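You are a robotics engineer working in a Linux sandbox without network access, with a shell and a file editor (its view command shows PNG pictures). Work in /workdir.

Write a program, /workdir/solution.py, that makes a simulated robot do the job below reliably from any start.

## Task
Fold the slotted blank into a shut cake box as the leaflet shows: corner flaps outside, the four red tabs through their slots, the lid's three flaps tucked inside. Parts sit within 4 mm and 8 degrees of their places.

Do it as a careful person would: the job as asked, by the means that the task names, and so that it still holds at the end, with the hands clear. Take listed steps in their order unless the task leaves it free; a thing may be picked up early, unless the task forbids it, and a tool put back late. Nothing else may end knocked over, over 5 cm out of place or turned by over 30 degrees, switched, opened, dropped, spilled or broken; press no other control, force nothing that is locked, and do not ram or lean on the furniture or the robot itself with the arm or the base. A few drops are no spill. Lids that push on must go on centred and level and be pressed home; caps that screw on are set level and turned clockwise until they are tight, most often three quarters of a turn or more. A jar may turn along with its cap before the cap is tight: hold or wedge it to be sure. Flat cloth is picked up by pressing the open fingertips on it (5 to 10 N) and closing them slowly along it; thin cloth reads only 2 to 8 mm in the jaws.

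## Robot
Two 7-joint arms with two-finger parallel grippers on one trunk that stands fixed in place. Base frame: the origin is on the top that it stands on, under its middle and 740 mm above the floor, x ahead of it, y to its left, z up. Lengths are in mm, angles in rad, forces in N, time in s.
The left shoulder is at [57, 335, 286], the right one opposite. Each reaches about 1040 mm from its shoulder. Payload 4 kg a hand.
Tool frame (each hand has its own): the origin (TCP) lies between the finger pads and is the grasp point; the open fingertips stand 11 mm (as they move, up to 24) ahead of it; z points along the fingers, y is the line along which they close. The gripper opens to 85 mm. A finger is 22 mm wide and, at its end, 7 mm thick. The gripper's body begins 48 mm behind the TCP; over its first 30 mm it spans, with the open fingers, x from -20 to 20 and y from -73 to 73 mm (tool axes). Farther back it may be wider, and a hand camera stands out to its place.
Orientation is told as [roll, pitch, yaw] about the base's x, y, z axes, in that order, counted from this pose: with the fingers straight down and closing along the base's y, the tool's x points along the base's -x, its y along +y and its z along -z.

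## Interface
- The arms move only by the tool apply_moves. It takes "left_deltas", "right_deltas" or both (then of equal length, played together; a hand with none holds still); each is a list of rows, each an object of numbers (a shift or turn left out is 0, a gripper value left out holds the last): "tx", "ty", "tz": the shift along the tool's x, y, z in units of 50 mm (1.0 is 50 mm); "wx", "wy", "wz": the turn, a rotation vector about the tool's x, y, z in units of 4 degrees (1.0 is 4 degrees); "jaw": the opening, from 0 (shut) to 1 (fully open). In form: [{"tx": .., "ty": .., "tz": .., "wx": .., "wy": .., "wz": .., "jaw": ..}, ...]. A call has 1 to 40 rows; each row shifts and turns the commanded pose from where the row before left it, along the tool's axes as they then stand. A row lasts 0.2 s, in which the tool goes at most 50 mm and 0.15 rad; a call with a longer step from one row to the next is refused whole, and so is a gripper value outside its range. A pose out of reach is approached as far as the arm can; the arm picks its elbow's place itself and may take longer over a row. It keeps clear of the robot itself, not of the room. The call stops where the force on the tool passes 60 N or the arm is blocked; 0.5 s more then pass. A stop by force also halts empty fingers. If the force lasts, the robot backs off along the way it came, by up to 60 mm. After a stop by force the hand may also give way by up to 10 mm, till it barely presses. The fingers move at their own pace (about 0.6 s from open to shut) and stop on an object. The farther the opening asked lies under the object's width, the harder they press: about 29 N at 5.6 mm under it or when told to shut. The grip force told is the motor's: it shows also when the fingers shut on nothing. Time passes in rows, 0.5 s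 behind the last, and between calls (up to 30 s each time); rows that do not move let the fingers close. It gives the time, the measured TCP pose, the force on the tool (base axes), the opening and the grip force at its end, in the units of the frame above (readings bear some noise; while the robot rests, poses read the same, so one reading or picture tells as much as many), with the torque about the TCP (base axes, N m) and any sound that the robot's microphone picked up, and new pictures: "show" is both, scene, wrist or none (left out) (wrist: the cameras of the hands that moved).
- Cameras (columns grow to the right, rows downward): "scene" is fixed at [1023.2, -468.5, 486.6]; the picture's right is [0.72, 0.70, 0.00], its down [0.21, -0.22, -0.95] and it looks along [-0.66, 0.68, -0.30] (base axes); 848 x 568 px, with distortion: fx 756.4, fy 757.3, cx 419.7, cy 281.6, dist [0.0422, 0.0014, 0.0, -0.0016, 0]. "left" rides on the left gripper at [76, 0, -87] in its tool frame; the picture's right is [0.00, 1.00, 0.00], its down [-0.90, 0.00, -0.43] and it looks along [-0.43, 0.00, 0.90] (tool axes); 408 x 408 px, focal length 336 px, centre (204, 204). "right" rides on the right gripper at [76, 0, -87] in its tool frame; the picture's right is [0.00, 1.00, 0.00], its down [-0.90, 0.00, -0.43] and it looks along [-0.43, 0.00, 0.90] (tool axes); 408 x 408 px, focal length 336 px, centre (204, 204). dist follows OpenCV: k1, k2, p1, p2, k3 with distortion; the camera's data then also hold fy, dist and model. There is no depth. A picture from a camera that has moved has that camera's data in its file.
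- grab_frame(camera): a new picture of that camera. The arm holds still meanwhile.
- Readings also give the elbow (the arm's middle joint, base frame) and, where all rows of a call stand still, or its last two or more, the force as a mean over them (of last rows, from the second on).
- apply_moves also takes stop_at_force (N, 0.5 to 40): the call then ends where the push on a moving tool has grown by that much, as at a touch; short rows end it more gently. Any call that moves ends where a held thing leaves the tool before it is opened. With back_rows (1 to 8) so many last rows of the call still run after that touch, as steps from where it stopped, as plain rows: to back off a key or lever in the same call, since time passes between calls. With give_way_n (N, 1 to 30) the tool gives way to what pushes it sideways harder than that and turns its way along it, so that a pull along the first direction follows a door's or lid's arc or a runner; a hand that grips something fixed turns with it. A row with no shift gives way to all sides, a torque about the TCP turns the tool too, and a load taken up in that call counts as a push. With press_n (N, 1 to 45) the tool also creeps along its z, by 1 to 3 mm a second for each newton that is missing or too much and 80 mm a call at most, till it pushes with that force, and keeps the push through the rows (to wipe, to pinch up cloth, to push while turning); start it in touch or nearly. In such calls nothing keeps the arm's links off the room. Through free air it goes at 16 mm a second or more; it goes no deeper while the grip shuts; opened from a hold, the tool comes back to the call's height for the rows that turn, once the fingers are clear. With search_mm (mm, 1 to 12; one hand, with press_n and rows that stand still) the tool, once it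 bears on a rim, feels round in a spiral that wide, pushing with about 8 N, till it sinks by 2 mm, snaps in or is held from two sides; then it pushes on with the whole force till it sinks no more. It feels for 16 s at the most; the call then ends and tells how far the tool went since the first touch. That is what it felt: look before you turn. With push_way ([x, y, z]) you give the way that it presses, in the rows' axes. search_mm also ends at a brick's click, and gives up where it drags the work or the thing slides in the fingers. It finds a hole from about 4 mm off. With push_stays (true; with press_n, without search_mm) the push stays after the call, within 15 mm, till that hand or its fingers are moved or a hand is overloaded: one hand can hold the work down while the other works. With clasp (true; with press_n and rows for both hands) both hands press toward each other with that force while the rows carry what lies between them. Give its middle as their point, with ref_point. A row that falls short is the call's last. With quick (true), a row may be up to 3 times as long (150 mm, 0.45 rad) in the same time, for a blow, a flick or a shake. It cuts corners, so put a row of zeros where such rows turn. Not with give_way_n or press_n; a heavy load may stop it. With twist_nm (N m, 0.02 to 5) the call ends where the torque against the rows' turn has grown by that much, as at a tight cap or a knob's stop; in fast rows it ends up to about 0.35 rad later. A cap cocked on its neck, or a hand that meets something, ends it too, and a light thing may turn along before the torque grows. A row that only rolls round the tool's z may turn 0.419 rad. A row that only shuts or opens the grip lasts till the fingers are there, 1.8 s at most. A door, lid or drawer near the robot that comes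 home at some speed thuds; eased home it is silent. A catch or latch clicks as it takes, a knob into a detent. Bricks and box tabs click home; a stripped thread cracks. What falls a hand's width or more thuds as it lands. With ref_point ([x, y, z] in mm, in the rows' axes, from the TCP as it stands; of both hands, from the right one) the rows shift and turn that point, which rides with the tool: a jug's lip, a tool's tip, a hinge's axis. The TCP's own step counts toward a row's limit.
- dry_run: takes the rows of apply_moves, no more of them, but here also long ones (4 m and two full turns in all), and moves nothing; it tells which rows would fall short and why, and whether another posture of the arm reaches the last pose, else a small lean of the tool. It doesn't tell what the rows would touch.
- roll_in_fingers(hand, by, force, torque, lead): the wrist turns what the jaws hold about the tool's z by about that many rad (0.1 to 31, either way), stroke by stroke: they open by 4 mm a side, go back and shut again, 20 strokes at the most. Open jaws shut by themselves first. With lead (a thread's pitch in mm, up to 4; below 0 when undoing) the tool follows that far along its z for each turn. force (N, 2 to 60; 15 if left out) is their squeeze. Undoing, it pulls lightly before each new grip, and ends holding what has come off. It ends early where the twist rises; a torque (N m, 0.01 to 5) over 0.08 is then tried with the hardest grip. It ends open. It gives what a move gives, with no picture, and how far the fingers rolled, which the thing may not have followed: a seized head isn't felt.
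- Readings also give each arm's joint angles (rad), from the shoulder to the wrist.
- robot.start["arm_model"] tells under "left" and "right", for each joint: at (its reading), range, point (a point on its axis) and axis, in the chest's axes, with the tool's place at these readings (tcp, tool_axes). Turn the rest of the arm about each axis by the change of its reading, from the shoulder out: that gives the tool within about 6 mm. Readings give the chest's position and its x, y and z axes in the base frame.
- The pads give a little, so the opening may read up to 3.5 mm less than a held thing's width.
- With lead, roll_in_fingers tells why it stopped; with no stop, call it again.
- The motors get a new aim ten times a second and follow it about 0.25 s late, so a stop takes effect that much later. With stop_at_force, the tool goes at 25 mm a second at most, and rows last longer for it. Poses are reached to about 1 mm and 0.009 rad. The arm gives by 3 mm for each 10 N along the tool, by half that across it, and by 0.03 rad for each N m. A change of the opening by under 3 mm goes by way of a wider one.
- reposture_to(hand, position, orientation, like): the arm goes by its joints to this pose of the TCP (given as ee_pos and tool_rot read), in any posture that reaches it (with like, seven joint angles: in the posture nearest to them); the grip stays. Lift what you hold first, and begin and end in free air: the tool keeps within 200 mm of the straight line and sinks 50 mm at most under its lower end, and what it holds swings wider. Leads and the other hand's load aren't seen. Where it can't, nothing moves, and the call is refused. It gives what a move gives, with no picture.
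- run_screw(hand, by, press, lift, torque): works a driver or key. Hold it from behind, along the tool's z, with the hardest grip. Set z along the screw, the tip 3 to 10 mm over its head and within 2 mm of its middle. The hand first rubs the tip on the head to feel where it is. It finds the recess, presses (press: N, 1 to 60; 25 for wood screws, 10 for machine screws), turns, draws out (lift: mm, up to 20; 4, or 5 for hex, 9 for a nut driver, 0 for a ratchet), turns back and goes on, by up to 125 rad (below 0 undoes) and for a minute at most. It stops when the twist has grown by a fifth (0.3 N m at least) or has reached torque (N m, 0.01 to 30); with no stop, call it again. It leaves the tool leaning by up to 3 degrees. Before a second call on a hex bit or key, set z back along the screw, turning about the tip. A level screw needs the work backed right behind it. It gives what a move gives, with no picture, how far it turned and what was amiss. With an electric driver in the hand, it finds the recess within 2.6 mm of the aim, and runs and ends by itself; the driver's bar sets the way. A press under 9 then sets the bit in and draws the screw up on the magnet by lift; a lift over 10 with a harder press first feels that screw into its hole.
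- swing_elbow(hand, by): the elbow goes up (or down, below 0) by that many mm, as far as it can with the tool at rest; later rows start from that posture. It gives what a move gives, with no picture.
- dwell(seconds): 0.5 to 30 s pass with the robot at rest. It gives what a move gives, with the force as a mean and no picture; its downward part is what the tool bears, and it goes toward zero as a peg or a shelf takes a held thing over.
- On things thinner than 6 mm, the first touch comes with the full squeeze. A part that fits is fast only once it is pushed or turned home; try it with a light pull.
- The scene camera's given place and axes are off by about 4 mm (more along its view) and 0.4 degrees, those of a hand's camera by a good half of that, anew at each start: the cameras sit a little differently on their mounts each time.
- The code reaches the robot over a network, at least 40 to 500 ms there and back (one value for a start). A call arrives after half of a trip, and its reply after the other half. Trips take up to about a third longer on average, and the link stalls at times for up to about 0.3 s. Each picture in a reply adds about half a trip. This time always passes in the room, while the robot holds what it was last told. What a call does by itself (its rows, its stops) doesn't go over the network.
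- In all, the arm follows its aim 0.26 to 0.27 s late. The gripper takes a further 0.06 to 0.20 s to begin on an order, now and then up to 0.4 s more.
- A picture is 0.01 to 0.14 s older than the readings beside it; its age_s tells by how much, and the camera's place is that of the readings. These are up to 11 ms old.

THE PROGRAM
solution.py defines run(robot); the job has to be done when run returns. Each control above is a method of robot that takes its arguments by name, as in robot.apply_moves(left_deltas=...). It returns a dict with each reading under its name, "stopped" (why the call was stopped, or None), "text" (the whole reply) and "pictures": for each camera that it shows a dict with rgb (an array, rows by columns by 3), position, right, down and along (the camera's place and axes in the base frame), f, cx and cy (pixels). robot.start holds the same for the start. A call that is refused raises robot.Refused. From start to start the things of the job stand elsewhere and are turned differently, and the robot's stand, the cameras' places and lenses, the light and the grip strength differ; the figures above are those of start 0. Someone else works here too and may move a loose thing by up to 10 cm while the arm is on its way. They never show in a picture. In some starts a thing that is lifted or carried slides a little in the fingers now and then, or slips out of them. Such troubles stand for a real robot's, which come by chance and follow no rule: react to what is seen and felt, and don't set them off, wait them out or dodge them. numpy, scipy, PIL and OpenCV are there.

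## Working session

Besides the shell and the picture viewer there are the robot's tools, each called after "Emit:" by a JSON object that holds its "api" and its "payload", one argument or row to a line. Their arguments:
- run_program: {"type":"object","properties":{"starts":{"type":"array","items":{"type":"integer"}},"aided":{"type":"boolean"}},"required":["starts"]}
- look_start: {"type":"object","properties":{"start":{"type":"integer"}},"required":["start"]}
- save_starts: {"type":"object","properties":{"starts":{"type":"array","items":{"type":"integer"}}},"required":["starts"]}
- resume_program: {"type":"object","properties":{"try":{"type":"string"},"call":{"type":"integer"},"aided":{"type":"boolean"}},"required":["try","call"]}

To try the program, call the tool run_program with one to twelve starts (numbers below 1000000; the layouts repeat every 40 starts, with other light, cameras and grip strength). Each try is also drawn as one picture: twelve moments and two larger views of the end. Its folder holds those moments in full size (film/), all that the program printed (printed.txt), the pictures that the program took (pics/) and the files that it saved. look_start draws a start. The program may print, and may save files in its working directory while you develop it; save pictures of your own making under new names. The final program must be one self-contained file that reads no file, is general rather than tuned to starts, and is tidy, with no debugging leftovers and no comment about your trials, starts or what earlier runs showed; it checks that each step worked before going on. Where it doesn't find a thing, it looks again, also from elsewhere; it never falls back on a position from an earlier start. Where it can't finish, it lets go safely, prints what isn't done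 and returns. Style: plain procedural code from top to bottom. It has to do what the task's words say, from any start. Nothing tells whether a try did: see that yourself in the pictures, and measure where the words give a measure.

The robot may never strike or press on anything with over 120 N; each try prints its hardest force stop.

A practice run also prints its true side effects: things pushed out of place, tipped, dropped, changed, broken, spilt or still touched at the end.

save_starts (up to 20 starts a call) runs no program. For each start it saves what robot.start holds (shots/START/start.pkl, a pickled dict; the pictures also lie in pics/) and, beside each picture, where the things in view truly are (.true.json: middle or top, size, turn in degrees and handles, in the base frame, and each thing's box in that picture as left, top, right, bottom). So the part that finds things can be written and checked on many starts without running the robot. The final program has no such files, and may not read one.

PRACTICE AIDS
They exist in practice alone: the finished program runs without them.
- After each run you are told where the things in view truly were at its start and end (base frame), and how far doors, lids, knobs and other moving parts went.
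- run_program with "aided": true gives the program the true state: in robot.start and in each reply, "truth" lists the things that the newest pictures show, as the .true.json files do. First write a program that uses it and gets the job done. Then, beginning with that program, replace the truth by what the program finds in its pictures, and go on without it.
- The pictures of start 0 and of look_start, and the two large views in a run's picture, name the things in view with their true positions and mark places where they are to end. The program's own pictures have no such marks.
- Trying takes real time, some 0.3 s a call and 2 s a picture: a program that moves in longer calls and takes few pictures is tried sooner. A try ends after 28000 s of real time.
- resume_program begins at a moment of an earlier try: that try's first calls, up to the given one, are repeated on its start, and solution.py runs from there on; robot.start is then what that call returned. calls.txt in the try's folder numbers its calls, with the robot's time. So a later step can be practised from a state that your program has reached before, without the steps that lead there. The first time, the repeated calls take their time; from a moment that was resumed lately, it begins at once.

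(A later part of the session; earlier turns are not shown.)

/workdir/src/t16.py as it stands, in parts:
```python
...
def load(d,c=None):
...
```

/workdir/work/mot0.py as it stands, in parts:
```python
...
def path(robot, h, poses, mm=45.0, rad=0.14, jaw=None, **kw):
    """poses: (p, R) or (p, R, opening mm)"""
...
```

```bash
cd /workdir/src; cat dev_log.py; cat sm lg; ls ../runs/046_start57 | head -50
```

```text
# ---------------------------------------------------------------- DEV logging and resuming
import base64, pickle, zlib, time, traceback
from scipy.optimize import least_squares
np.set_printoptions(suppress=True, precision=2, linewidth=200)
DEV = {'calls': 0, 'time': 0, 'saved': -1, 'log': open('log.txt', 'w'), 'true': None, 'now': {}, 'maps': 0, 'legs': 0, 't0': time.time()}
KEEP = {}
PIVOT = {'left wall': 0, 'right wall': 0, 'front wall': 0, 'back wall': 0, 'lid': 0, 'tuck flap': 0}
PIVOT.update({n: 33.9 for n in PANELS if 'corner' in n})


def note(*words, loud=None):
    line = '%3d %4.0f ' % (DEV['calls'], DEV['time']) + ' '.join(map(str, words))
    DEV['log'].write(line + '\n'); DEV['log'].flush()
    if loud:
        print(line)


def brief(name):
    return ''.join(w[0] for w in name.split())


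def angles(shape):
    return ' '.join('%s%.0f' % (brief(n), a) for n, a in shape.items())


def note_heard(reply):
    for hand in HANDS:
        if np.linalg.norm(reply[hand + '_wrist_force']) > 33: note('      FORCE', hand, reply[hand + '_wrist_force'])
    for line in reply['text'].split('\n'):
        if 'heard' in line: note('   ', line)


def note_error(snag):
    if not isinstance(snag, RuntimeError): note('Error', traceback.format_exc()[-900:], loud=True)


def note_way(ways, *name):
    ways[-1]['name'] = name


def note_fit(view, fitting, agree, clash):
    DEV['fit'] = '%d/%d clash %.2f' % (fitting.sum(), len(fitting), clash / max(agree, 1))


def note_room(local, things, views):
    DEV['maps'] += 1
    h = (things * (GRID[..., 2] + 10)).max(2)
    im = np.dstack([(np.abs(local[:, :, 0, :2]) < TABLE_HALF).all(-1) * 90, h * .9, h * .9]).astype('u1')
    im[in_walls(local[:, :, 10])], im[gap_to_stand(GRID[:, :, 5]) < 0] = 60, (255, 0, 255)
    if BOX['place'] is not None:
        for x, y, _ in np.rint((moved(on_table(BOX['place']), card_dots(BOX['shape'])) - GRID_LOW) / CELL).astype(int): im[x, y] = (0, 140, 255)
    cv2.imwrite('map%d.png' % DEV['maps'], cv2.resize(im[::-1, ::-1], None, fx=3, fy=3, interpolation=0))
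    note('room', len(views), 'views, origin in table frame', local[35, 80, 0].round(), 'yaw %.0f' % np.degrees(np.arctan2(*(local[36, 80, 0] - local[35, 80, 0])[1::-1])))


def note_leg(hand, joints, reply):
    note_heard(reply)
    off = np.abs(ARM[hand]['joints'] - joints).max()
    if off > 0.1 or reply['stopped']: note('      leg', hand, 'off %.2f' % off, (ARM[hand]['joints'] - joints).round(2), reply['stopped'])


def note_route(hand, route, postures):
    if len(postures) > 3: note('      route', hand, len(route), len(postures))


def from_truth(truth):
    seen = {t['name'][16:] or 'box': t for t in truth if 'sturdy' in t['name']}
    DEV['now'].update({n: t['now'] for n, t in seen.items() if 'now' in t})
    shape = {**BOX['shape'], **DEV['now']}
    names = [n for n in seen if n in PIVOT]
    def miss(p):
        frames = panel_frames({**shape, 'tipped': p[3]})
        spots = [moved(on_table(p[:3]) @ frames[n], [[PIVOT[n], 0, 0]])[0] - seen[n]['pivot'] for n in names]
        if 'box' in seen:
            spots.append(moved(on_table(p[:3]) @ frames['base'], [[0, 0, 0]])[0] - seen['box']['centre'])
        return np.r_[np.ravel(spots), 0.001 * (p - first)]
    if DEV['true'] is None and 'box' in seen:
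        DEV['true'] = np.array([*seen['box']['centre'][:2], seen['box']['yaw'], BOX['shape']['tipped']]) if not RESUME else np.r_[BOX['place'], BOX['shape']['tipped']]
    if DEV['true'] is not None and len(names) > 2:
        first = DEV['true']
        DEV['true'] = least_squares(miss, first).x


class Counted:
    def __init__(self, robot):
        self.robot, self.start, self.Refused = robot, robot.start, robot.Refused
        DEV['reply'] = robot.start

    def __getattr__(self, name):
        def call(*a, **k):
            DEV['calls'] += 1
            reply = getattr(self.robot, name)(*a, **k)
            DEV['time'] = reply.get('time', DEV['time'])
            DEV['reply'] = reply
            return reply
        return call


def checkpoint(robot):
    if DEV['saved'] != DEV['calls']:
        DEV['saved'], KEEP['bare'] = DEV['calls'], ROOM['bare']
        state = {name: globals()[name] for name in ('ARM', 'BOX', 'KEEP', 'LENS', 'DOUBT')}
        open('state_%03d.z' % DEV['calls'], 'wb').write(zlib.compress(pickle.dumps(state)))
        note('STATE', BOX['place'].round(), angles(BOX['shape']), 'real %.0f' % (time.time() - DEV['t0']))
        if DEV['now']: note(' TRUE', DEV['true'].round(), angles({n: DEV['now'][n] for n in FLAT if n in DEV['now']}))


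plain = {name: globals()[name] for name in ('run', 'wake_up', 'set_room', 'take_view', 'observe')}


def take_view(picture, camera):
    if 'truth' in DEV['reply']: from_truth(DEV['reply']['truth'])
    shot = dict(camera=camera, picture={**picture, 'rgb': cv2.imencode('.png', picture['rgb'])[1].tobytes()}, place=BOX['place'], shape=dict(BOX['shape']),
                true=DEV['true'], now=dict(DEV['now']), call=DEV['calls'], kind=traceback.extract_stack()[-3].name,
                arms={h: {k: v for k, v in ARM[h].items() if k != 'way'} for h in HANDS},
                errors={c: LENS[c]['error'] for c in CAMERAS}, doubt=DOUBT)
    pickle.dump(shot, open('shot_%03d_%s.pkl' % (DEV['calls'], camera), 'wb'))
    return plain['take_view'](picture, camera)


def observe(view, scan):
    before, ok = BOX['place'], plain['observe'](view, scan)
    words = [traceback.extract_stack()[-2].name, view['camera'], 'ok' if ok else 'MISFIT', DEV['fit'], 'shift', (BOX['place'] - before).round(1)]
    if DEV['true'] is not None:
        error = BOX['place'] - DEV['true'][:3]
        error[2] = wrap(error[2])
        words += ['err', error.round(1), angles({n: BOX['shape'][n] - a for n, a in DEV['now'].items() if abs(BOX['shape'][n] - a) > 3 + 3 * ('tab' in n)})]
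    note('    see', *words, *(['unseen', *map(brief, DOUBT['unseen'])] * bool(DOUBT['unseen'])))
    return ok


def set_room(walls, things, table):
    KEEP['room'] = (np.packbits(walls), np.packbits(things), table)
    plain['set_room'](walls, things, table)


def restore(state):
    for name, value in pickle.loads(zlib.decompress(state)).items():
        globals()[name].update(value)
    ROOM['bare'] = KEEP['bare']
    set_room(*[np.unpackbits(bits)[:GRID_SIZE.prod()].reshape(GRID_SIZE).astype(bool) for bits in KEEP['room'][:2]], KEEP['room'][2])
    set_parking()


def wake_up(robot):
    if not RESUME:
        return plain['wake_up'](robot)
    DEV['calls'] = DEV['saved'] = RESUME[0]
    restore(base64.b64decode(RESUME[1]))


def run(robot):
    try:
        plain['run'](Counted(robot))
    except Exception:
        note(traceback.format_exc()[-1500:], loud=True)
    if BOX['place'] is not None: note('end', angles(BOX['shape']), loud=True)
#!/usr/bin/env python
"""sm RUN : one compact line per job for each start of a run"""
import sys,glob,re
S={'side_wall_job':'W','tab_job':'t','loosen_flap_job':'o','front_corner_job':'F','back_corner_job':'B','lid_flap_job':'D','set_down_job':'S','lid_job':'L','push_home_job':'P'}
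for d in sorted(sum([glob.glob(f'/workdir/runs/{r}*') for r in sys.argv[1:]],[])):
    out=[];last=None;true='';n={'scan':0,'MISFIT':0,'REFUSED':0,'look_closer':0,'FORCE':0,'resync':0};real=''
    for l in open(d+'/log.txt'):
        w=l.split()
        if len(w)<3: continue
        for k in n: n[k]+=k in w
        if w[2] in S:
            part=w[3:-2];last=''.join(x[0] for x in part);out.append(f'{S[w[2]]}{w[0]}:{last}')
            if w[2]=='set_down_job': last='bw'
        elif w[2]=='carry': out.append('>' if 'pinch' in w else '~')
        elif 'click' in l and out: out[-1]+='*'
        elif w[2] in('TRUE','STATE'):
            if w[2]=='STATE': real=w[-1];seen=l
            else: true=l
            m=last and re.search(r' %s(-?\d+)'%last,l)
            if m and (w[2]=='TRUE' or not true): out[-1]+=m.group(1);last=None
        elif w[2]=='TROUBLE': out.append('!%s[%s]'%(w[0],' '.join(w[3:])[:60]))
        elif w[2]=='room' and len(out)>0: out.append('SURVEY')
        elif 'Error' in l: out.append(l.strip()[:80])
    print('##',d.split('/')[-1],' '.join(out),{k:v for k,v in n.items() if v},'real',real);print('   ',(true or seen).split(']')[-1].strip())
#!/bin/bash
# lg DIR [from call] [to call] : brief log
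awk -v a=${2:-0} -v b=${3:-9999} '$1+0>=a && $1+0<=b' /workdir/runs/$1/log.txt | grep -v " see \| leg \|route\|STATE\|candidate\|posture" | sed 's/ corner flap/ cf/; s/  */ /g' | cut -c1-150
calls.txt
film
film.png
log.txt
map1.png
map2.png
pics
printed.txt
shot_000_left.pkl
shot_000_right.pkl
shot_000_scene.pkl
shot_005_left.pkl
shot_007_left.pkl
shot_010_left.pkl
shot_013_left.pkl
shot_015_right.pkl
shot_017_right.pkl
shot_019_right.pkl
shot_021_right.pkl
shot_023_scene.pkl
shot_025_left.pkl
shot_027_left.pkl
shot_029_left.pkl
shot_031_left.pkl
shot_034_right.pkl
shot_036_right.pkl
shot_038_right.pkl
shot_040_right.pkl
shot_045_left.pkl
shot_051_right.pkl
shot_055_right.pkl
shot_058_left.pkl
shot_060_scene.pkl
shot_063_left.pkl
shot_069_right.pkl
shot_073_right.pkl
shot_077_left.pkl
shot_080_scene.pkl
shot_082_left.pkl
shot_087_right.pkl
shot_090_right.pkl
shot_094_left.pkl
shot_096_scene.pkl
shot_098_left.pkl
shot_103_right.pkl
shot_106_right.pkl
shot_110_left.pkl
shot_112_scene.pkl
shot_115_right.pkl
shot_120_left.pkl
```

```bash
cd /workdir/src; ./sm 046 | cut -c1-220
```

```text
## 046_start44 W44:lw93 W68:rw91 t86:brt89 t102:flt91 t124:frt91 t149:blt89 o170:brcf49 > o199:blcf49 F218:flcf*91 > F250:frcf*91 B274:blcf*91 > B314:brcf*91 D335:rdf95 D356:tf89 D377:ldf94 S397:(890 L406:l91 {'look_clos
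    fw90 bw90 l91 tf89 lw90 ldf94 flcf88 flt90 blcf89 blt88 rw90 rdf95 frcf89 frt91 brcf90 brt88
## 046_start49 W47:lw93 > W75:rw92 t94:frt89 t111:blt88 t129:brt87 > t160:flt89 o175:blcf48 o198:brcf48 F222:flcf*91 > F253:frcf*91 B273:blcf*91 > > B321:brcf*91 D340:rdf96 D357:ldf94 D374:tf90 > S401:(890 L410:l91 {'loo
    fw90 bw90 l91 tf90 lw90 ldf94 flcf88 flt89 blcf89 blt88 rw91 rdf96 frcf89 frt89 brcf90 brt87
## 046_start54 ~ ~ W54:lw93 > > W94:rw92 t112:flt90 t154:brt87 > > t192:frt91 t249:blt87 o265:blcf46 > o300:brcf49 > > F340:frcf*91 > F372:flcf*91 B393:blcf*88 B419:brcf*90 > > D493:rdf !511[no clear way for the right ar
    fw90 bw90 l90 tf89 lw90 ldf95 flcf89 flt90 blcf89 blt86 rw90 rdf94 frcf88 frt90 brcf89 brt86
## 046_start55 ~ W50:rw92 W68:lw92 t85:blt89 t101:brt87 > t125:flt91 t145:frt90 > o170:blcf49 o190:brcf50 > F216:frcf*91 > F245:flcf*90 B264:blcf*90 > B300:brcf*91 D320:rdf96 D336:tf87 > > D371:ldf95 > S398:(890 L407:l90
    fw88 bw90 l90 tf87 lw90 ldf95 flcf89 flt90 blcf89 blt85 rw90 rdf95 frcf88 frt90 brcf89 brt87
## 046_start57 W42:lw93 W60:rw92 t80:blt89 t96:brt90 t112:frt90 > t138:flt91 o155:brcf48 o172:blcf49 F189:frcf*91 F209:flcf*91 > B237:blcf*91 B266:brcf*91 D284:ldf95 D303:tf81 D322:tf88 > D347:rdf94 S365:(090 L374:l49 L3
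    fw90 bw90 l90 tf90 lw91 ldf99 flcf88 flt90 blcf89 blt88 rw90 rdf94 frcf88 frt90 brcf89 brt89
## 046_start83 ~ W56:lw93 > > W98:rw92 t122:frt90 > t174:blt90 > > t218:brt89 t241:flt90 o260:brcf47 > o293:blcf48 F321:frcf*91 > > F366:flcf*91 > > B414:blcf*91 > > B468:brcf*91 D488:ldf96 D513:tf !524[the right hand wa
    fw90 bw90 l90 tf89 lw90 ldf95 flcf88 flt90 blcf89 blt89 rw90 rdf96 frcf88 frt90 brcf89 brt88
```

```bash
cd /workdir/src; ./lg 046_start57 340 | cut -c1-200; echo; ./lg 045_start76 380 | cut -c1-200; grep -h -A8 "lid_job" ../runs/04[2-6]*/log.txt | grep "way\|lid_job" | cut -c1-120 | head -80
```

```text
342 1190 way right straddle 35 0 1 F [-0. 1. 0.]
347 1205 TRUE [167. 90. -29. 90.] fw90 bw90 l-0 tf88 lw92 ldf94 flcf89 flt91 blcf90 blt88 rw90 rdf14 frcf89 frt90 brcf90 brt90
347 1205 lid_flap_job right dust flap left 1.20
353 1220 way right front wall [ 0. 88. 120.] [ 0. 0. -1.] F [ 1. -3. 14.]
358 1248 way left 62 -10 32 -1 F [-0. 0. 2.]
365 1268 TRUE [167. 90. -29. 91.] fw90 bw90 l0 tf88 lw92 ldf94 flcf89 flt91 blcf90 blt88 rw90 rdf94 frcf88 frt90 brcf89 brt90
365 1268 set_down_job (0, 0) right 1.27
369 1284 way left right wall 0 35 1 F [-1. 0. 2.]
374 1298 TRUE [167. 92. -30. -0.] fw90 bw90 l0 tf88 lw92 ldf94 flcf89 flt90 blcf89 blt88 rw90 rdf94 frcf88 frt90 brcf89 brt90
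374 1298 lid_job lid left 1.28
378 1313 way right 38 20 0 1 F [ 1. -3. 14.]
382 1328 way left 0 35 16 1 F [ 0. 7. 16.]
385 1334 scan left lid 90 -> 48 gain 13086 of 26409
389 1350 TRUE [165. 91. -29. -0.] fw90 bw90 l49 tf78 lw92 ldf98 flcf89 flt90 blcf89 blt88 rw90 rdf94 frcf88 frt90 brcf89 brt89
389 1350 lid_job lid left 1.40
393 1367 way right 38 20 0 1 F [ 1. -2. 11.]
396 1377 way left 0 35 16 1 F [-1. 6. 8.]
399 1384 scan left lid 90 -> 51 gain 14606 of 30074
403 1400 TRUE [169. 93. -28. -0.] fw90 bw89 l52 tf88 lw92 ldf99 flcf89 flt90 blcf89 blt88 rw90 rdf94 frcf88 frt90 brcf89 brt89
403 1400 TROUBLE matmul: Input operand 1 has a mismatch in its core dimension 0, with gufunc signature (n?,k),(k,m?)->(n?,m?) (size 0 is different fro
403 1400 Error line 2026, in advance
404 1400 TRUE [169. 93. -28. -0.] fw90 bw89 l52 tf88 lw92 ldf99 flcf89 flt90 blcf89 blt88 rw90 rdf94 frcf88 frt90 brcf89 brt89
404 1400 lid_job lid left 1.74
412 1425 way right 38 20 0 1 F [ 1. -1. 12.]
415 1436 way left 0 25 16 1 F [1. 2. 3.]
422 1460 TRUE [169. 95. -27. -0.] fw90 bw90 l90 tf90 lw91 ldf99 flcf88 flt90 blcf89 blt88 rw90 rdf94 frcf88 frt90 brcf89 brt89
422 1460 end t0 fw90 bw90 l90 tf89 lw91 ldf98 flcf90 flt77 blcf90 blt85 rw90 rdf94 frcf90 frt74 brcf90 brt83

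383 1281 way right 62 0 16 1 F [-1. -1. 0.]
392 1308 TRUE [ 196. -222. 221. 90.] fw90 bw90 l0 tf16 lw90 ldf14 flcf89 flt90 blcf90 blt88 rw92 rdf95 frcf90 frt90 brcf91 brt89
392 1308 lid_flap_job tuck flap right 1.09
400 1328 way left front wall [-45. 94. 124.] [ 0. 0.6 -0.8] F [-1. -4. 14.]
404 1346 way right -35 -8 0 1 F [ 0. -1. 3.]
412 1371 TRUE [ 196. -222. 221. 91.] fw90 bw90 l0 tf88 lw90 ldf14 flcf89 flt90 blcf90 blt88 rw92 rdf95 frcf90 frt90 brcf90 brt89
412 1371 lid_flap_job left dust flap right 0.70
419 1383 way left front wall [ 52. 95. 123.] [ 0.2 0.2 -1. ] F [-2. -3. 14.]
425 1412 way right 62 -10 32 -1 F [ 0. -0. 0.]
434 1433 TRUE [ 197. -223. 221. 91.] fw90 bw90 l0 tf88 lw90 ldf94 flcf89 flt90 blcf90 blt88 rw92 rdf95 frcf89 frt90 brcf90 brt89
434 1433 set_down_job (0, 80) left 0.89
438 1454 way right left wall 0 45 -1 F [ 0. -0. 2.]
442 1464 TRUE [ 252. -284. 221. -0.] fw90 bw90 l0 tf88 lw90 ldf94 flcf89 flt90 blcf89 blt88 rw92 rdf95 frcf89 frt90 brcf90 brt89
442 1464 lid_job lid right 1.39
449 1484 way left -38 20 -12 1 F [-1. -3. 11.]
453 1498 way right 0 25 0 1 F [-0. 3. 17.]
456 1504 scan right front wall 90 -> 63 gain 2384 of 2878
456 1504 scan right lid 90 -> 51 gain 15808 of 24564
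458 1509 scan left front wall 63 -> 81 gain 3089 of 25556
465 1536 TRUE [ 251. -287. 221. -0.] fw88 bw90 l49 tf70 lw90 ldf94 flcf88 flt90 blcf89 blt88 rw92 rdf98 frcf89 frt89 brcf90 brt89
465 1536 lid_job lid right 1.47
471 1555 way left -38 20 -12 1 F [ 0. -3. 12.]
475 1565 way right 0 25 0 1 F [ 1. -0. 3.]
480 1577 resync [-0.1 2.1 -1.6] 0.002
480 1577 scan left back wall 90 -> 12 gain 4375 of 9298
480 1577 scan left tuck flap 81 -> 0 gain 1398 of 2498
480 1577 scan left left dust flap 96 -> 3 gain 1201 of 1954
485 1595 scan right left dust flap 3 -> 21 gain 235 of 1934
504 1688 scan right left dust flap 3 -> 0 gain 207 of 1420
504 1688 room 9 views, origin in table frame [-216. -160. 0.] yaw 46
526 1792 Traceback (most recent call last):
526 1792 end t0 fw90 bw0 l91 tf0 lw93 ldf3 flcf90 flt73 blcf90 blt81 rw91 rdf96 frcf90 frt90 brcf90 brt87
476 1736 lid_job lid right 1.44
481 1746   way left -38 28 0 1 F [-2. -1. 11.]
485 1763   way right 0 25 -16 1 F [0. 0. 3.]
882 2975 lid_job lid left 0.99
889 2992   way right -38 20 -12 1 F [-2.  1. 11.]
895 3018   way left 0 25 -16 1 F [1. 1. 3.]
608 2147 lid_job lid right 1.29
615 2165   way left 38 20 12 1 F [ 2. -1. 11.]
618 2180   way right 0 25 -16 1 F [-0. -1.  3.]
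444 1387 lid_job lid left 1.40
450 1404   way right 38 20 12 1 F [ 1.  0. 10.]
454 1420   way left 0 25 16 1 F [ 0. -2.  2.]
539 1625 lid_job lid left 1.49
545 1636   way right 38 20 0 1 F [ 1. -1. 13.]
549 1657   way left 0 25 0 1 F [0. 2. 2.]
362 1294 lid_job lid right 1.21
367 1306   way left -38 28 -12 1 F [ 1. -2. 11.]
370 1321   way right 0 25 -32 1 F [-1. -0.  1.]
350 1274 lid_job lid left 1.43
355 1292   way right 38 20 0 1 F [ 2.  1. 10.]
359 1307   way left 0 35 16 1 F [1. 3. 5.]
442 1464 lid_job lid right 1.39
449 1484   way left -38 20 -12 1 F [-1. -3. 11.]
453 1498   way right 0 25 0 1 F [-0.  3. 17.]
465 1536 lid_job lid right 1.47
471 1555   way left -38 20 -12 1 F [ 0. -3. 12.]
475 1565   way right 0 25 0 1 F [ 1. -0.  3.]
406 1338 lid_job lid right 1.35
412 1358   way left 38 20 0 1 F [ 0. -2. 10.]
416 1373   way right 0 25 0 1 F [-0.  1.  3.]
410 1339 lid_job lid right 1.29
415 1355   way left 38 20 12 1 F [ 4. -2. 10.]
419 1368   way right 0 25 -16 1 F [1. 1. 3.]
924 2891 lid_job lid left 0.68
928 2907   way right 38 13 24 1 F [ 0. -1. 10.]
932 2924   way left 0 25 16 1 F [0. 3. 4.]
407 1413 lid_job lid left 0.68
412 1430   way right 38 13 24 1 F [ 0. -2. 13.]
416 1445   way left 0 25 16 1 F [0. 1. 4.]
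374 1298 lid_job lid left 1.28
378 1313   way right 38 20 0 1 F [ 1. -3. 14.]
382 1328   way left 0 35 16 1 F [ 0.  7. 16.]
389 1350 lid_job lid left 1.40
393 1367   way right 38 20 0 1 F [ 1. -2. 11.]
396 1377   way left 0 35 16 1 F [-1.  6.  8.]
404 1400 lid_job lid left 1.74
412 1425   way right 38 20 0 1 F [ 1. -1. 12.]
415 1436   way left 0 25 16 1 F [1. 2. 3.]
629 2049 lid_job lid right 1.19
634 2066   way left 38 13 0 1 F [ 1. -1. 10.]
638 2084   way right 0 15 -32 -1 F [0. 4. 3.]
```

```bash
cd /workdir/src; cat > t31.py <<'E'
import glob,re,pickle,sys,os
for d in sorted(glob.glob('/workdir/runs/0[34]*')):
    if not os.path.exists(d+'/log.txt'): continue
    L=open(d+'/log.txt').read().split('\n')
    shots=sorted((int(re.search(r'shot_(\d+)',f).group(1)),f) for f in glob.glob(d+'/shot_*'))
    for i,l in enumerate(L):
        if 'lid_job' in l and len(l.split())>2 and l.split()[2]=='lid_job':
            c=int(l.split()[0])
            ways=[' '.join(x.split()[3:]) for x in L[i:i+14] if ' way ' in x][:2]
            nxt=[x for x in L[i+1:] if ' TRUE' in x][:1]
            pre=[f for n,f in shots if n>c][:2]
            try: now=pickle.load(open(pre[-1],'rb'))['now']
            except Exception as e: now={}
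            g=lambda n:now.get(n,-1)
            print(d[-14:],c,'lw%.1f ldf%.1f rw%.1f rdf%.1f tf%.1f fw%.1f bw%.1f'%tuple(map(g,['left wall','left dust flap','right wall','right dust flap','tuck flap','front wall','back wall'])),'|',ways[-1:],'->',re.findall(r' (?:l|tf|ldf|rdf|lw|rw)\d+',nxt[0]) if nxt else '')
E
python t31.py; grep TRUE ../runs/046_start57/log.txt | awk '{print $1,$2}' | tr '\n' ';'; grep TRUE ../runs/046_start57/log.txt | grep -o " lw[0-9]*" | tr '\n' ' '; echo;  grep TRUE ../runs/046_start57/log.txt | grep -o " rw[0-9]*" | tr '\n' ' '; echo; grep TRUE ../runs/045_start76/log.txt | grep -o " rw[0-9]*" | tr '\n' ' '; ./sm 045_start76
```

```text
uns/037_start0 416 lw90.9 ldf95.5 rw90.2 rdf95.5 tf85.8 fw90.5 bw90.4 | ['left 0 25 32 1 F [0. 2. 4.]'] -> [' l89', ' tf90', ' lw91', ' ldf96', ' rw90', ' rdf96']
ns/037_start33 384 lw91.5 ldf91.4 rw89.7 rdf91.6 tf88.6 fw90.5 bw90.4 | ['left 0 35 32 -1 F [1. 3. 7.]'] -> [' l93', ' tf89', ' lw91', ' ldf92', ' rw90', ' rdf92']
uns/039_start1 408 lw90.3 ldf95.0 rw91.7 rdf94.8 tf88.0 fw90.5 bw90.4 | ['right 0 25 -16 1 F [1. 2. 2.]'] -> [' l90', ' tf90', ' lw90', ' ldf95', ' rw91', ' rdf95']
ns/039_start10 418 lw90.7 ldf94.7 rw90.1 rdf94.8 tf88.9 fw90.5 bw90.4 | ['left 0 25 16 1 F [0. 1. 3.]'] -> [' l91', ' tf89', ' lw91', ' ldf95', ' rw90', ' rdf95']
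uns/039_start5 550 lw90.2 ldf95.1 rw90.5 rdf92.6 tf87.3 fw90.0 bw89.9 | ['left 0 25 32 1 F [1. 1. 4.]'] -> [' l91', ' tf87', ' lw90', ' ldf95', ' rw90', ' rdf92']
ns/042_start11 476 lw91.0 ldf94.5 rw89.9 rdf95.4 tf88.4 fw90.1 bw90.1 | ['right 0 25 -16 1 F [0. 0. 3.]'] -> [' l89', ' tf91', ' lw91', ' ldf94', ' rw90', ' rdf95']
ns/042_start28 882 lw89.7 ldf94.0 rw89.9 rdf94.5 tf85.1 fw90.4 bw90.3 | ['left 0 25 -16 1 F [1. 1. 3.]'] -> [' l90', ' tf89', ' lw90', ' ldf94', ' rw90', ' rdf94']
uns/042_start6 608 lw90.3 ldf93.0 rw91.0 rdf94.1 tf87.3 fw89.7 bw89.9 | ['right 0 25 -16 1 F [-0. -1. 3.]'] -> [' l91', ' tf88', ' lw90', ' ldf93', ' rw91', ' rdf94']
ns/045_start42 444 lw89.9 ldf94.3 rw90.1 rdf94.1 tf84.8 fw90.4 bw90.4 | ['left 0 25 16 1 F [ 0. -2. 2.]'] -> [' l89', ' tf90', ' lw90', ' ldf94', ' rw90', ' rdf94']
ns/045_start47 539 lw89.9 ldf93.8 rw90.1 rdf95.7 tf89.1 fw90.2 bw90.3 | ['left 0 25 0 1 F [0. 2. 2.]'] -> 
ns/045_start48 362 lw90.6 ldf94.2 rw89.9 rdf93.8 tf84.6 fw90.5 bw90.3 | ['right 0 25 -32 1 F [-1. -0. 1.]'] -> 
ns/045_start53 350 lw89.9 ldf94.4 rw90.6 rdf94.4 tf86.7 fw90.4 bw90.4 | ['left 0 35 16 1 F [1. 3. 5.]'] -> 
ns/045_start76 442 lw90.1 ldf93.6 rw92.1 rdf94.7 tf88.1 fw90.5 bw90.4 | ['right 0 25 0 1 F [-0. 3. 17.]'] -> [' l49', ' tf70', ' lw90', ' ldf94', ' rw92', ' rdf98']
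ns/045_start76 465 lw90.1 ldf93.6 rw92.0 rdf98.4 tf70.3 fw88.4 bw89.9 | ['right 0 25 0 1 F [ 1. -0. 3.]'] -> 
ns/046_start44 406 lw90.1 ldf94.2 rw90.1 rdf94.8 tf89.0 fw90.5 bw90.4 | ['right 0 25 0 1 F [-0. 1. 3.]'] -> [' l91', ' tf89', ' lw90', ' ldf94', ' rw90', ' rdf95']
ns/046_start49 410 lw90.0 ldf93.9 rw90.8 rdf95.5 tf90.1 fw90.4 bw90.3 | ['right 0 25 -16 1 F [1. 1. 3.]'] -> [' l91', ' tf90', ' lw90', ' ldf94', ' rw91', ' rdf96']
ns/046_start54 924 lw90.0 ldf94.6 rw90.0 rdf94.2 tf87.9 fw90.4 bw90.3 | ['left 0 25 16 1 F [0. 3. 4.]'] -> [' l90', ' tf89', ' lw90', ' ldf95', ' rw90', ' rdf94']
ns/046_start55 407 lw89.7 ldf94.8 rw90.3 rdf95.1 tf86.5 fw89.2 bw90.3 | ['left 0 25 16 1 F [0. 1. 4.]'] -> [' l90', ' tf87', ' lw90', ' ldf95', ' rw90', ' rdf95']
ns/046_start57 374 lw92.3 ldf94.4 rw90.2 rdf93.9 tf87.9 fw90.5 bw90.4 | ['left 0 35 16 1 F [ 0. 7. 16.]'] -> [' l49', ' tf78', ' lw92', ' ldf98', ' rw90', ' rdf94']
ns/046_start57 389 lw92.3 ldf98.3 rw90.2 rdf93.8 tf78.2 fw90.5 bw90.3 | ['left 0 35 16 1 F [-1. 6. 8.]'] -> [' l52', ' tf88', ' lw92', ' ldf99', ' rw90', ' rdf94']
ns/046_start57 404 lw91.9 ldf99.1 rw90.2 rdf93.8 tf88.1 fw90.5 bw88.8 | ['left 0 25 16 1 F [1. 2. 3.]'] -> [' l90', ' tf90', ' lw91', ' ldf99', ' rw90', ' rdf94']
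ns/046_start83 629 lw90.1 ldf95.3 rw90.2 rdf95.6 tf89.1 fw90.5 bw90.3 | ['right 0 15 -32 -1 F [0. 4. 3.]'] -> [' l90', ' tf89', ' lw90', ' ldf95', ' rw90', ' rdf96']
23 109;60 288;80 350;96 399;112 451;129 505;138 543;155 588;172 647;189 698;209 764;228 814;237 853;266 935;284 994;303 1057;322 1116;338 1168;347 1205;365 1268;374 1298;389 1350;403 1400;404 1400;422 1460; lw14  lw93  lw93  lw93  lw93  lw93  lw92  lw92  lw92  lw92  lw92  lw92  lw92  lw92  lw92  lw92  lw92  lw92  lw92  lw92  lw92  lw92  lw92  lw92  lw91 
 rw14  rw14  rw92  rw92  rw92  rw92  rw90  rw90  rw90  rw90  rw90  rw90  rw90  rw90  rw90  rw90  rw90  rw90  rw90  rw90  rw90  rw90  rw90  rw90  rw90 
 rw14  rw14  rw14  rw93  rw93  rw93  rw93  rw92  rw92  rw92  rw92  rw92  rw92  rw92  rw92  rw92  rw92  rw92  rw92  rw92  rw92  rw92  rw92 ## 045_start76 W45:lw91 > W77:rw93 t97:flt90 t117:brt !126[the left hand was stopped: stopped in row 20 (left hand): th] !127[the left hand was stopped: stopped in row 3 (left hand): the] SURVEY84 > t161:blt88 t182:brt90 t200:frt90 o217:blcf49 o234:brcf48 F251:flcf*91 > F282:frcf*91 B305:blcf*91 > B347:brcf*91 D370:rdf95 D392:tf88 D412:ldf94 S434:(890 L442:l49 L465:l SURVEY TypeError: can't multiply sequence by non-int of type 'numpy.bool' {'scan': 8, 'MISFIT': 6, 'look_closer': 1, 'resync': 6} real 1783
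    fw88 bw90 l49 tf70 lw90 ldf94 flcf88 flt90 blcf89 blt88 rw92 rdf98 frcf89 frt89 brcf90 brt89
```

```bash
cd /workdir/src; cat > t32.py <<'E'
import glob,re,pickle,sys,os
S={'side_wall_job':'W','tab_job':'t','loosen_flap_job':'o','front_corner_job':'F','back_corner_job':'B','lid_flap_job':'D','set_down_job':'S','lid_job':'L','push_home_job':'P','carry':'>'}
for d in sorted(sum([glob.glob('/workdir/runs/%s*'%r) for r in sys.argv[1:]],[])):
    L=open(d+'/log.txt').read().split('\n')
    shots=sorted((int(re.search(r'shot_(\d+)',f).group(1)),f) for f in glob.glob(d+'/shot_*'))
    jobs=[(int(w[0]),S[w[2]]+''.join(x[0] for x in w[3:-2])[:4] if w[2]!='carry' else '>'+w[4][0]) for w in map(str.split,L) if len(w)>2 and w[2] in S]
    out=[];last=(0,0)
    for n,f in shots:
        s=pickle.load(open(f,'rb'));now=s['now']
        cur=(now.get('left wall',0),now.get('right wall',0))
        if max(cur)>80 and max(abs(cur[0]-last[0]),abs(cur[1]-last[1]))>0.45:
            j=[x for x in jobs if x[0]<n]
            out.append('%s:%.1f/%.1f'%(j[-1][1] if j else '',*cur));last=cur
    print(d[-14:],' '.join(out))
E
python t32.py 045 046 042_start11 042_start28 042_start6 039
```

```text
uns/039_start1 Wrw:14.0/92.6 Wlw:92.7/92.5 >p:90.0/92.0 Ll:90.3/90.9
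ns/039_start10 Wrw:14.0/92.2 >p:14.0/89.8 Wlw:91.2/89.7 Dldf:90.7/89.9
ns/039_start14 Wlw:92.1/14.0 >p:89.9/14.0 Wrw:89.9/91.3
ns/039_start28 Wrw:14.0/92.0 >p:14.0/89.7 Wlw:92.4/89.7 >p:92.0/90.3
uns/039_start5 Wrw:13.9/91.5 Wlw:91.8/91.5 >p:89.9/91.2 >p:90.0/90.6
uns/039_start9 
ns/042_start11 Wrw:14.0/92.5 >p:14.0/89.7 Wlw:92.1/89.7 >p:91.6/89.6 >p:91.0/89.9
ns/042_start28 Wrw:14.0/93.7 >p:14.0/90.0 Wlw:93.3/90.0 >p:90.1/89.9
uns/042_start6 Wrw:14.0/93.1 Wlw:92.5/93.0 >p:90.6/92.3 >p:90.4/91.0
ns/045_start42 Wrw:14.0/92.9 >p:14.0/89.7 Wlw:91.6/89.7 >p:89.9/89.5 Ffrcf:90.0/90.0
ns/045_start43 Wlw:91.1/13.8 >p:89.8/13.8 >d:89.3/13.8 Wrw:89.3/91.8 >p:89.2/90.0
ns/045_start47 Wrw:14.0/90.7 >p:14.0/90.1 Wlw:92.4/90.1 >p:90.2/89.9 >p:89.6/89.7 >p:90.1/89.6 S(8:89.9/90.2
ns/045_start48 Wrw:14.0/91.1 >p:14.0/89.6 Wlw:90.6/89.6 >p:90.0/89.4 Ffrcf:89.9/90.0 S(8:90.6/89.9
ns/045_start53 Wlw:92.3/14.0 Wrw:92.3/91.2 >p:90.2/90.9
ns/045_start76 Wlw:90.9/14.0 >p:90.2/14.0 Wrw:90.2/93.0 tblt:89.7/92.6 Bblcf:90.0/92.1 Ll:90.1/91.0
ns/046_start44 Wlw:93.2/14.0 Wrw:93.0/91.1 tblt:92.6/90.5 >p:89.9/90.4
ns/046_start49 Wlw:92.7/14.0 >p:90.0/14.0 Wrw:89.9/91.6 oblcf:90.1/91.1
ns/046_start54 Wlw:93.0/13.9 >p:89.7/13.8 Wrw:90.1/91.5 >p:90.0/89.8 >p:90.3/90.3
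ns/046_start55 Wrw:13.8/91.5 Wlw:92.6/91.4 >p:89.7/91.2 >p:89.6/90.5 Bblcf:89.8/90.0
ns/046_start57 Wlw:93.2/14.0 Wrw:93.1/92.3 >p:92.5/89.9 Ll:91.9/90.2 Ll:91.0/90.2
ns/046_start83 Wlw:92.9/13.9 >p:90.2/13.9 Wrw:90.1/92.1 >p:90.0/89.7 >p:90.0/90.2
```

```bash
cd /workdir/src; ./sm 046_start54 046_start83; ./lg 046_start54 485 940 | cut -c1-210 | head -120
```

```text
## 046_start54 ~ ~ W54:lw93 > > W94:rw92 t112:flt90 t154:brt87 > > t192:frt91 t249:blt87 o265:blcf46 > o300:brcf49 > > F340:frcf*91 > F372:flcf*91 B393:blcf*88 B419:brcf*90 > > D493:rdf !511[no clear way for the right arm] !512[the left hand was stopped: out of reach]14 > D528:tf88 > D560:rdf !592[no clear way for the right arm] !593[the left hand was stopped: out of reach]14 > D609:rdf95 > > D651:ldf !681[the blank is not where it was]14 D686:ldf !695[the blank is not where it was]14 > P711:frcf91 > P743:flcf90 > B791:blcf*91 P807:brcf90 > D859:ldf95 > > S916:(890 L924:l90 {'scan': 2, 'MISFIT': 4, 'REFUSED': 10, 'look_closer': 3, 'resync': 32} real 3045
    fw90 bw90 l90 tf89 lw90 ldf95 flcf89 flt90 blcf89 blt86 rw90 rdf94 frcf88 frt90 brcf89 brt86
## 046_start83 ~ W56:lw93 > > W98:rw92 t122:frt90 > t174:blt90 > > t218:brt89 t241:flt90 o260:brcf47 > o293:blcf48 F321:frcf*91 > > F366:flcf*91 > > B414:blcf*91 > > B468:brcf*91 D488:ldf96 D513:tf !524[the right hand was stopped: out of reach] !526[the left hand was stopped: out of reach]16 > D543:tf89 > D572:rdf96 > > S608:(890 > L629:l90 {'MISFIT': 1, 'look_closer': 1, 'resync': 11} real 2288
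    fw90 bw90 l90 tf89 lw90 ldf95 flcf88 flt90 blcf89 blt89 rw90 rdf96 frcf88 frt90 brcf89 brt88
487 1589 way left straddle 35 -18 1 F [-1. 0. -1.]
490 1597 resync [-0.6 3.1 -4.9] 0.000
493 1608 TRUE [ 55. -157. 473. 90.] fw90 bw90 l0 tf16 lw90 ldf14 flcf89 flt90 blcf87 blt87 rw90 rdf14 frcf89 frt91 brcf90 brt87
493 1608 lid_flap_job right dust flap right 1.09
498 1628 way left front wall [ 52. 95. 123.] [ 0.2 0.2 -1. ] F [ 2. -1. 14.]
503 1643 REFUSED right [ 2.51 -0.4 -0.22 1.87 0.24 1.18 2.45] [ 2.65 0.47 -0. 1.98 0.28 0.89 2.27] [ 1.59 0.65 -0.02 1.52 -0.32 1.1 2.09]
509 1652 REFUSED right [ 2.58 0.29 -0.15 1.96 0.3 0.94 2.28] [ 2.65 0.47 -0. 1.98 0.28 0.89 2.27] [ 1.59 0.65 -0.02 1.52 -0.32 1.1 2.09]
510 1652 REFUSED right [ 2.58 0.29 -0.15 1.96 0.3 0.94 2.28] [ 2.65 0.36 -0.08 1.97 0.29 0.92 2.27] [ 1.59 0.65 -0.02 1.52 -0.32 1.1 2.09]
511 1652 REFUSED right [ 2.58 0.29 -0.15 1.96 0.3 0.94 2.28] [ 2.65 0.36 -0.08 1.97 0.29 0.92 2.27] [ 1.59 0.65 -0.02 1.52 -0.32 1.1 2.09]
511 1652 TROUBLE no clear way for the right arm
512 1657 TROUBLE the left hand was stopped: out of reach
517 1678 TRUE [ 55. -158. 473. 90.] fw90 bw90 l0 tf16 lw90 ldf14 flcf89 flt90 blcf87 blt87 rw90 rdf14 frcf89 frt91 brcf90 brt87
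517 1678 carry left pinch [ 54. -157. 113.] -> [ 29. -132. 113.]
522 1705 way left straddle -35 0 1 F [ 1. 0. -0.]
525 1712 resync [ 2.6 -0.3 -1.4] 0.005
528 1723 TRUE [ 32. -131. 473. 91.] fw90 bw90 l0 tf16 lw90 ldf14 flcf89 flt90 blcf87 blt87 rw90 rdf14 frcf89 frt91 brcf90 brt87
528 1723 lid_flap_job tuck flap right 1.14
534 1742 way left front wall [ 0. 97. 126.] [ 0. 0.6 -0.8] F [ 2. -3. 14.]
540 1768 way right 35 -8 0 1 F [-1. 0. 1.]
542 1773 resync [ 2.5 -1.6 -0.3] 0.002
549 1796 TRUE [ 32. -131. 473. 91.] fw90 bw90 l0 tf88 lw90 ldf14 flcf89 flt90 blcf87 blt87 rw90 rdf14 frcf89 frt91 brcf90 brt87
549 1796 carry left pinch [ 32. -132. 113.] -> [ 57. -157. 113.]
554 1820 way left straddle -35 0 1 F [ 1. -0. 0.]
560 1838 TRUE [ 57. -157. 473. 90.] fw90 bw90 l-0 tf88 lw90 ldf14 flcf89 flt90 blcf87 blt87 rw90 rdf14 frcf89 frt91 brcf90 brt87
560 1838 lid_flap_job right dust flap right 1.09
566 1857 way left front wall [ 52. 95. 123.] [ 0.2 0.2 -1. ] F [ 3. -2. 15.]
588 1894 REFUSED right [ 2.56 0.26 -0.09 1.95 0.15 0.95 2.09] [ 2.65 0.46 -0. 1.99 0.28 0.89 2.27] [ 1.59 0.65 -0.01 1.52 -0.32 1.1 2.09]
590 1896 REFUSED right [ 2.6 0.29 -0.13 1.96 0.22 0.94 2.13] [ 2.69 0.36 -0.03 1.97 0.24 0.91 2.22] [ 1.59 0.65 -0.01 1.52 -0.32 1.1 2.09]
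591 1896 REFUSED right [ 2.6 0.29 -0.13 1.96 0.22 0.94 2.13] [ 2.66 0.36 -0.06 1.97 0.25 0.91 2.2 ] [ 1.59 0.65 -0.01 1.52 -0.32 1.1 2.09]
592 1896 REFUSED right [ 2.6 0.29 -0.13 1.96 0.22 0.94 2.13] [ 2.66 0.36 -0.07 1.97 0.25 0.91 2.2 ] [ 1.59 0.65 -0.01 1.52 -0.32 1.1 2.09]
592 1896 TROUBLE no clear way for the right arm
593 1900 TROUBLE the left hand was stopped: out of reach
599 1921 TRUE [ 57. -157. 473. 90.] fw90 bw90 l-0 tf88 lw90 ldf14 flcf89 flt90 blcf87 blt87 rw90 rdf14 frcf89 frt91 brcf90 brt87
599 1921 carry left pinch [ 56. -157. 113.] -> [ 56. -82. 128.]
604 1945 way left straddle -35 0 1 F [ 1. -1. -0.]
609 1961 TRUE [ 58. -83. 488. 90.] fw90 bw90 l0 tf88 lw90 ldf14 flcf89 flt90 blcf87 blt87 rw90 rdf14 frcf89 frt91 brcf90 brt87
609 1961 lid_flap_job right dust flap right 1.07
615 1980 way left front wall [-45. 88. 120.] [ 0. 0. -1.] F [ 2. -3. 15.]
623 2019 way right 62 0 16 -1 F [-0. 1. 1.]
625 2024 resync [ 0.8 0.4 -2.6] 0.003
631 2044 resync [ 0.8 -0.8 1.9] 0.004
633 2053 TRUE [ 57. -81. 488. 90.] fw90 bw90 l0 tf88 lw90 ldf14 flcf89 flt90 blcf51 blt87 rw90 rdf95 frcf88 frt91 brcf89 brt87
633 2053 carry left pinch [ 57. -82. 128.] -> [ 82. -107. 128.]
637 2074 way left straddle -35 0 1 F [1. 2. 1.]
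642 2089 carry left pinch [ 82. -107. 128.] -> [ 82. -257. 53.]
645 2101 way left straddle 35 0 -1 F [0. 0. 1.]
651 2116 TRUE [ 84. -256. 414. 91.] fw90 bw90 l-0 tf88 lw90 ldf14 flcf89 flt90 blcf51 blt87 rw90 rdf95 frcf87 frt91 brcf89 brt87
651 2116 lid_flap_job left dust flap right 1.14
658 2133 way left front wall [ 38. 88. 122.] [-0.3 0. -1. ] F [ 5. 4. 17.]
681 2178 TROUBLE the blank is not where it was
686 2195 TRUE [ 87. -254. 415. 90.] fw90 bw90 l-0 tf88 lw90 ldf14 flcf89 flt90 blcf51 blt87 rw90 rdf95 frcf87 frt91 brcf88 brt87
686 2195 lid_flap_job left dust flap right 1.30
691 2210 way left front wall [ 35. 88. 123.] [-0.3 0. -1. ] F [ 4. 1. 15.]
695 2223 TROUBLE the blank is not where it was
702 2246 TRUE [ 87. -255. 415. 90.] fw90 bw90 l-0 tf88 lw90 ldf14 flcf89 flt90 blcf50 blt87 rw90 rdf95 frcf87 frt91 brcf88 brt87
702 2246 carry left pinch [ 87. -254. 55.] -> [ 12. -304. 40.]
706 2267 way left straddle 35 18 1 F [0. 0. 1.]
709 2274 resync [ 2.2 -3.4 -2.4] 0.003
711 2282 TRUE [ 15. -303. 401. 91.] fw90 bw90 l0 tf88 lw90 ldf14 flcf89 flt90 blcf50 blt87 rw90 rdf95 frcf87 frt91 brcf88 brt87
711 2282 push_home_job front right cf left 1.41
719 2305 way right front wall [-45. 81. 122.] [-0. -0.3 -1. ] F [ 0. -0. 16.]
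726 2323 way left 25 -16 1 F [ 9. -1. 4.]
728 2326 resync [ 0.5 2.2 -2.1] 0.003
731 2337 resync [ 1. -2. -0.6] 0.004
734 2346 TRUE [ 15. -303. 401. 90.] fw90 bw90 l0 tf88 lw90 ldf14 flcf89 flt90 blcf50 blt87 rw90 rdf94 frcf91 frt91 brcf88 brt86
734 2346 carry left pinch [ 14. -303. 41.] -> [ 89. -303. 26.]
738 2366 way left straddle 35 18 1 F [0. 0. 3.]
743 2381 TRUE [ 91. -303. 387. 90.] fw90 bw90 l0 tf88 lw90 ldf14 flcf89 flt90 blcf50 blt87 rw90 rdf94 frcf91 frt91 brcf88 brt86
743 2381 push_home_job front left cf right 1.22
750 2398 way left front wall [ 38. 88. 122.] [-0.3 0. -1. ] F [ 0. 1. 13.]
757 2424 way right 25 16 -1 F [-6. -1. 1.]
759 2428 resync [ 3.3 -1.3 -0.5] 0.003
759 2428 scan right back left cf 90 -> 51 gain 785 of 970
761 2433 REFUSED right [ 2.44 -0.35 -0.15 2. -0.13 0.92 -2.58] [ 2.05 -0.95 -0.24 1.87 -0.42 0.56 -2.57] [ 1.29 0.64 -0.06 1.57 -0.35 0.89 -0.01]
782 2473 TRUE [ 92. -302. 386. 91.] fw90 bw90 l0 tf88 lw90 ldf14 flcf90 flt90 blcf50 blt87 rw90 rdf94 frcf90 frt91 brcf87 brt86
782 2473 carry left pinch [ 92. -301. 26.] -> [ 42. -76. -139.]
786 2493 way left straddle 35 0 1 F [2. 0. 1.]
789 2504 resync [-0.1 -0.9 -4.5] 0.003
791 2509 TRUE [ 43. -75. 221. 91.] fw90 bw90 l0 tf88 lw90 ldf14 flcf90 flt90 blcf50 blt87 rw90 rdf94 frcf90 frt91 brcf87 brt86
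791 2509 back_corner_job back left cf left 1.63
795 2524 way right front wall [-45. 95. 122.] [ 0. 0.3 -1. ] F [ 1. 2. 15.]
799 2537 heard: click
800 2538 way left 36 32 0 1 F [-7. -3. 1.]
807 2559 TRUE [ 43. -75. 221. 90.] fw90 bw90 l0 tf88 lw90 ldf14 flcf90 flt90 blcf91 blt87 rw90 rdf94 frcf90 frt91 brcf87 brt86
807 2559 push_home_job back right cf right 1.40
812 2576 way left front wall [-45. 88. 120.] [ 0. 0. -1.] F [-6. -3. 16.]
819 2598 way right 35 -32 -1 F [9. 3. 1.]
821 2602 resync [-2.2 -0.9 -1.9] 0.001
850 2658 TRUE [ 43. -77. 221. 91.] fw90 bw90 l0 tf88 lw90 ldf14 flcf90 flt90 blcf90 blt87 rw90 rdf94 frcf89 frt91 brcf90 brt86
850 2658 carry left pinch [ 44. -78. -139.] -> [ 94. -178. -274.]
854 2678 way left straddle 35 0 -1 F [-0. 0. -1.]
859 2691 TRUE [ 95. -175. 87. 90.] fw90 bw90 l-0 tf88 lw90 ldf14 flcf90 flt90 blcf90 blt87 rw90 rdf94 frcf89 frt91 brcf90 brt86
859 2691 lid_flap_job left dust flap right 1.09
864 2707 way left front wall [-10. 88. 123.] [-0.3 0. -1. ] F [ 4. -1. 13.]
865 2707 REFUSED right [ 0.18 0.23 0. 1.64 -0.07 1.68 -0.05] [ 0.9 -0.83 0.26 1.88 -0.95 1.38 -0.41] [ 1.66 0.46 -0.04 1.89 0.07 0.48 -0.12]
889 2766 way right 62 -10 16 -1 F [ 0. -0. 0.]
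891 2771 resync [ 1.5 2.3 -0.4] 0.003
898 2795 TRUE [ 95. -177. 86. 91.] fw90 bw90 l0 tf88 lw90 ldf95 flcf89 flt90 blcf90 blt86 rw90 rdf94 frcf89 frt91 brcf90 brt86
898 2795 carry left pinch [ 93. -177. -274.] -> [ 18. -177. -424.]
902 2812 way left straddle 35 0 -1 F [0. 1. 0.]
907 2833 carry left pinch [ 18. -177. -424.] -> [ 18. 98. -424.]
911 2845 way left right wall 15 42 1 F [ 1. 0. -1.]
914 2857 resync [ 0.4 -2.5 1.2] 0.004
914 2857 scan left right wall 104 -> 90 gain 2260 of 7220
916 2861 TRUE [ 16. 98. -64. 91.] fw90 bw90 l0 tf88 lw90 ldf95 flcf89 flt90 blcf90 blt86 rw90 rdf94 frcf88 frt90 brcf90 brt86
916 2861 set_down_job (35, 80) right 0.87
919 2876 way left right wall -15 25 1 F [-0. 1. -0.]
921 2880 resync [-1.2 1. -2.1] 0.003
924 2891 TRUE [114. 107. -29. -0.] fw90 bw90 l0 tf88 lw90 ldf95 flcf89 flt90 blcf90 blt86 rw90 rdf94 frcf88 frt90 brcf90 brt86
924 2891 lid_job lid left 0.68
928 2907 way right 38 13 24 1 F [ 0. -1. 10.]
932 2924 way left 0 25 16 1 F [0. 3. 4.]
935 2931 resync [-3.2 -0.6 1.4] 0.000
937 2938 resync [-0.7 2.8 -0.9] 0.004
939 2947 TRUE [114. 107. -27. -0.] fw90 bw90 l90 tf89 lw90 ldf95 flcf89 flt90 blcf89 blt86 rw90 rdf94 frcf88 frt90 brcf89 brt86
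939 2947 end t0 fw90 bw90 l88 tf90 lw90 ldf94 flcf90 flt85 blcf90 blt87 rw90 rdf94 frcf90 frt84 brcf90 brt86
```

```bash
cd /workdir/src; ./lg 046_start83 505 600 | cut -c1-210; cat > t33.py <<'E'
import glob,re,sys,numpy as np
E={}
for d in sorted(glob.glob('/workdir/runs/04[56]*')):
    L=open(d+'/log.txt').read().split('\n')
    for a,b in zip(L,L[1:]):
        if ' STATE' in a and ' TRUE' in b:
            A,B=(dict((m[0],int(m[1])) for m in re.findall(r' ([a-z]+)(-?\d+)',x.split(']')[-1])) for x in (a,b))
            for k in B:
                if k in A and B[k]>75: E.setdefault(k,[]).append(A[k]-B[k])
for k,v in E.items(): print(k,len(v),np.mean(v).round(1),np.std(v).round(1),np.percentile(v,[1,50,99]))
E
python t33.py
```

```text
505 1650 resync [ 1.1 -3. -0.7] 0.005
513 1674 TRUE [ 64. -298. -320. 91.] fw90 bw90 l0 tf16 lw90 ldf96 flcf89 flt90 blcf90 blt89 rw90 rdf14 frcf89 frt90 brcf90 brt88
513 1674 lid_flap_job tuck flap right 0.99
518 1687 way left front wall [ 35. 88. 123.] [-0.3 0. -1. ] F [-0. 0. 13.]
524 1706 TROUBLE the right hand was stopped: out of reach
526 1711 TROUBLE the left hand was stopped: out of reach
532 1729 TRUE [ 67. -297. -319. 91.] fw90 bw90 l0 tf16 lw90 ldf96 flcf89 flt90 blcf90 blt89 rw90 rdf14 frcf89 frt90 brcf90 brt88
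532 1729 carry left pinch [ 65. -295. 41.] -> [ 165. -220. -4.]
537 1750 way left straddle 35 18 -1 F [ 1. 1. -2.]
543 1768 TRUE [ 166. -222. -364. 91.] fw90 bw90 l0 tf16 lw90 ldf96 flcf89 flt90 blcf90 blt89 rw90 rdf14 frcf89 frt90 brcf90 brt88
543 1768 lid_flap_job tuck flap left 1.15
547 1783 way right front wall [ -7. 88. 122.] [-0.3 0. -1. ] F [-1. 0. 15.]
553 1808 way left 0 -8 0 1 F [-1. 0. 2.]
555 1813 resync [ 1. -1.3 1.6] 0.004
561 1836 TRUE [ 166. -223. -364. 91.] fw90 bw90 l0 tf89 lw90 ldf96 flcf89 flt90 blcf89 blt89 rw90 rdf14 frcf88 frt90 brcf90 brt88
561 1836 carry left pinch [ 166. -221. -4.] -> [ 16. -146. -79.]
566 1854 way left straddle -35 0 1 F [0. 0. 0.]
572 1868 TRUE [ 15. -147. -439. 91.] fw90 bw90 l0 tf89 lw90 ldf95 flcf89 flt90 blcf89 blt89 rw90 rdf14 frcf88 frt90 brcf90 brt88
572 1868 lid_flap_job right dust flap right 1.15
577 1881 way left front wall [-45. 88. 120.] [ 0. 0. -1.] F [-4. -0. 14.]
583 1910 way right 62 0 16 -1 F [ 1. -0. 2.]
591 1931 TRUE [ 15. -147. -439. 91.] fw90 bw90 l0 tf89 lw90 ldf95 flcf88 flt90 blcf89 blt89 rw90 rdf96 frcf88 frt90 brcf90 brt88
591 1931 carry right pinch [ 16. -147. -79.] -> [ 116. -197. -34.]
595 1954 way right straddle 35 -18 -1 F [-1. 0. 1.]
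600 1965 carry right pinch [ 116. -197. -34.] -> [ 216. -272. 26.]
rw 274 -0.1 1.8 [-4.    0.    6.54]
lw 280 0.7 2.6 [-2.  0. 13.]
frt 234 -2.4 5.0 [-16.67  -2.    10.  ]
blt 236 -0.6 4.3 [-10.  -1.  10.]
brt 232 -2.6 8.3 [-47.5  -2.5  13. ]
flt 225 -1.2 6.3 [-26.52   0.     8.  ]
fw 155 0.1 0.4 [0. 0. 2.]
flcf 145 0.6 0.9 [-1.    1.    2.56]
frcf 145 0.5 1.0 [-1.  0.  3.]
bw 123 0.0 0.2 [0. 0. 1.]
blcf 114 0.4 1.0 [-1.  0.  3.]
brcf 102 0.2 0.8 [-1.  0.  3.]
tf 76 -1.4 2.4 [-6.25 -1.    4.  ]
ldf 55 -0.0 1.7 [-3.46  0.    3.  ]
rdf 72 -0.1 1.7 [-3.29  0.    3.  ]
l 7 -1.3 2.1 [-3.94 -2.    2.82]
```

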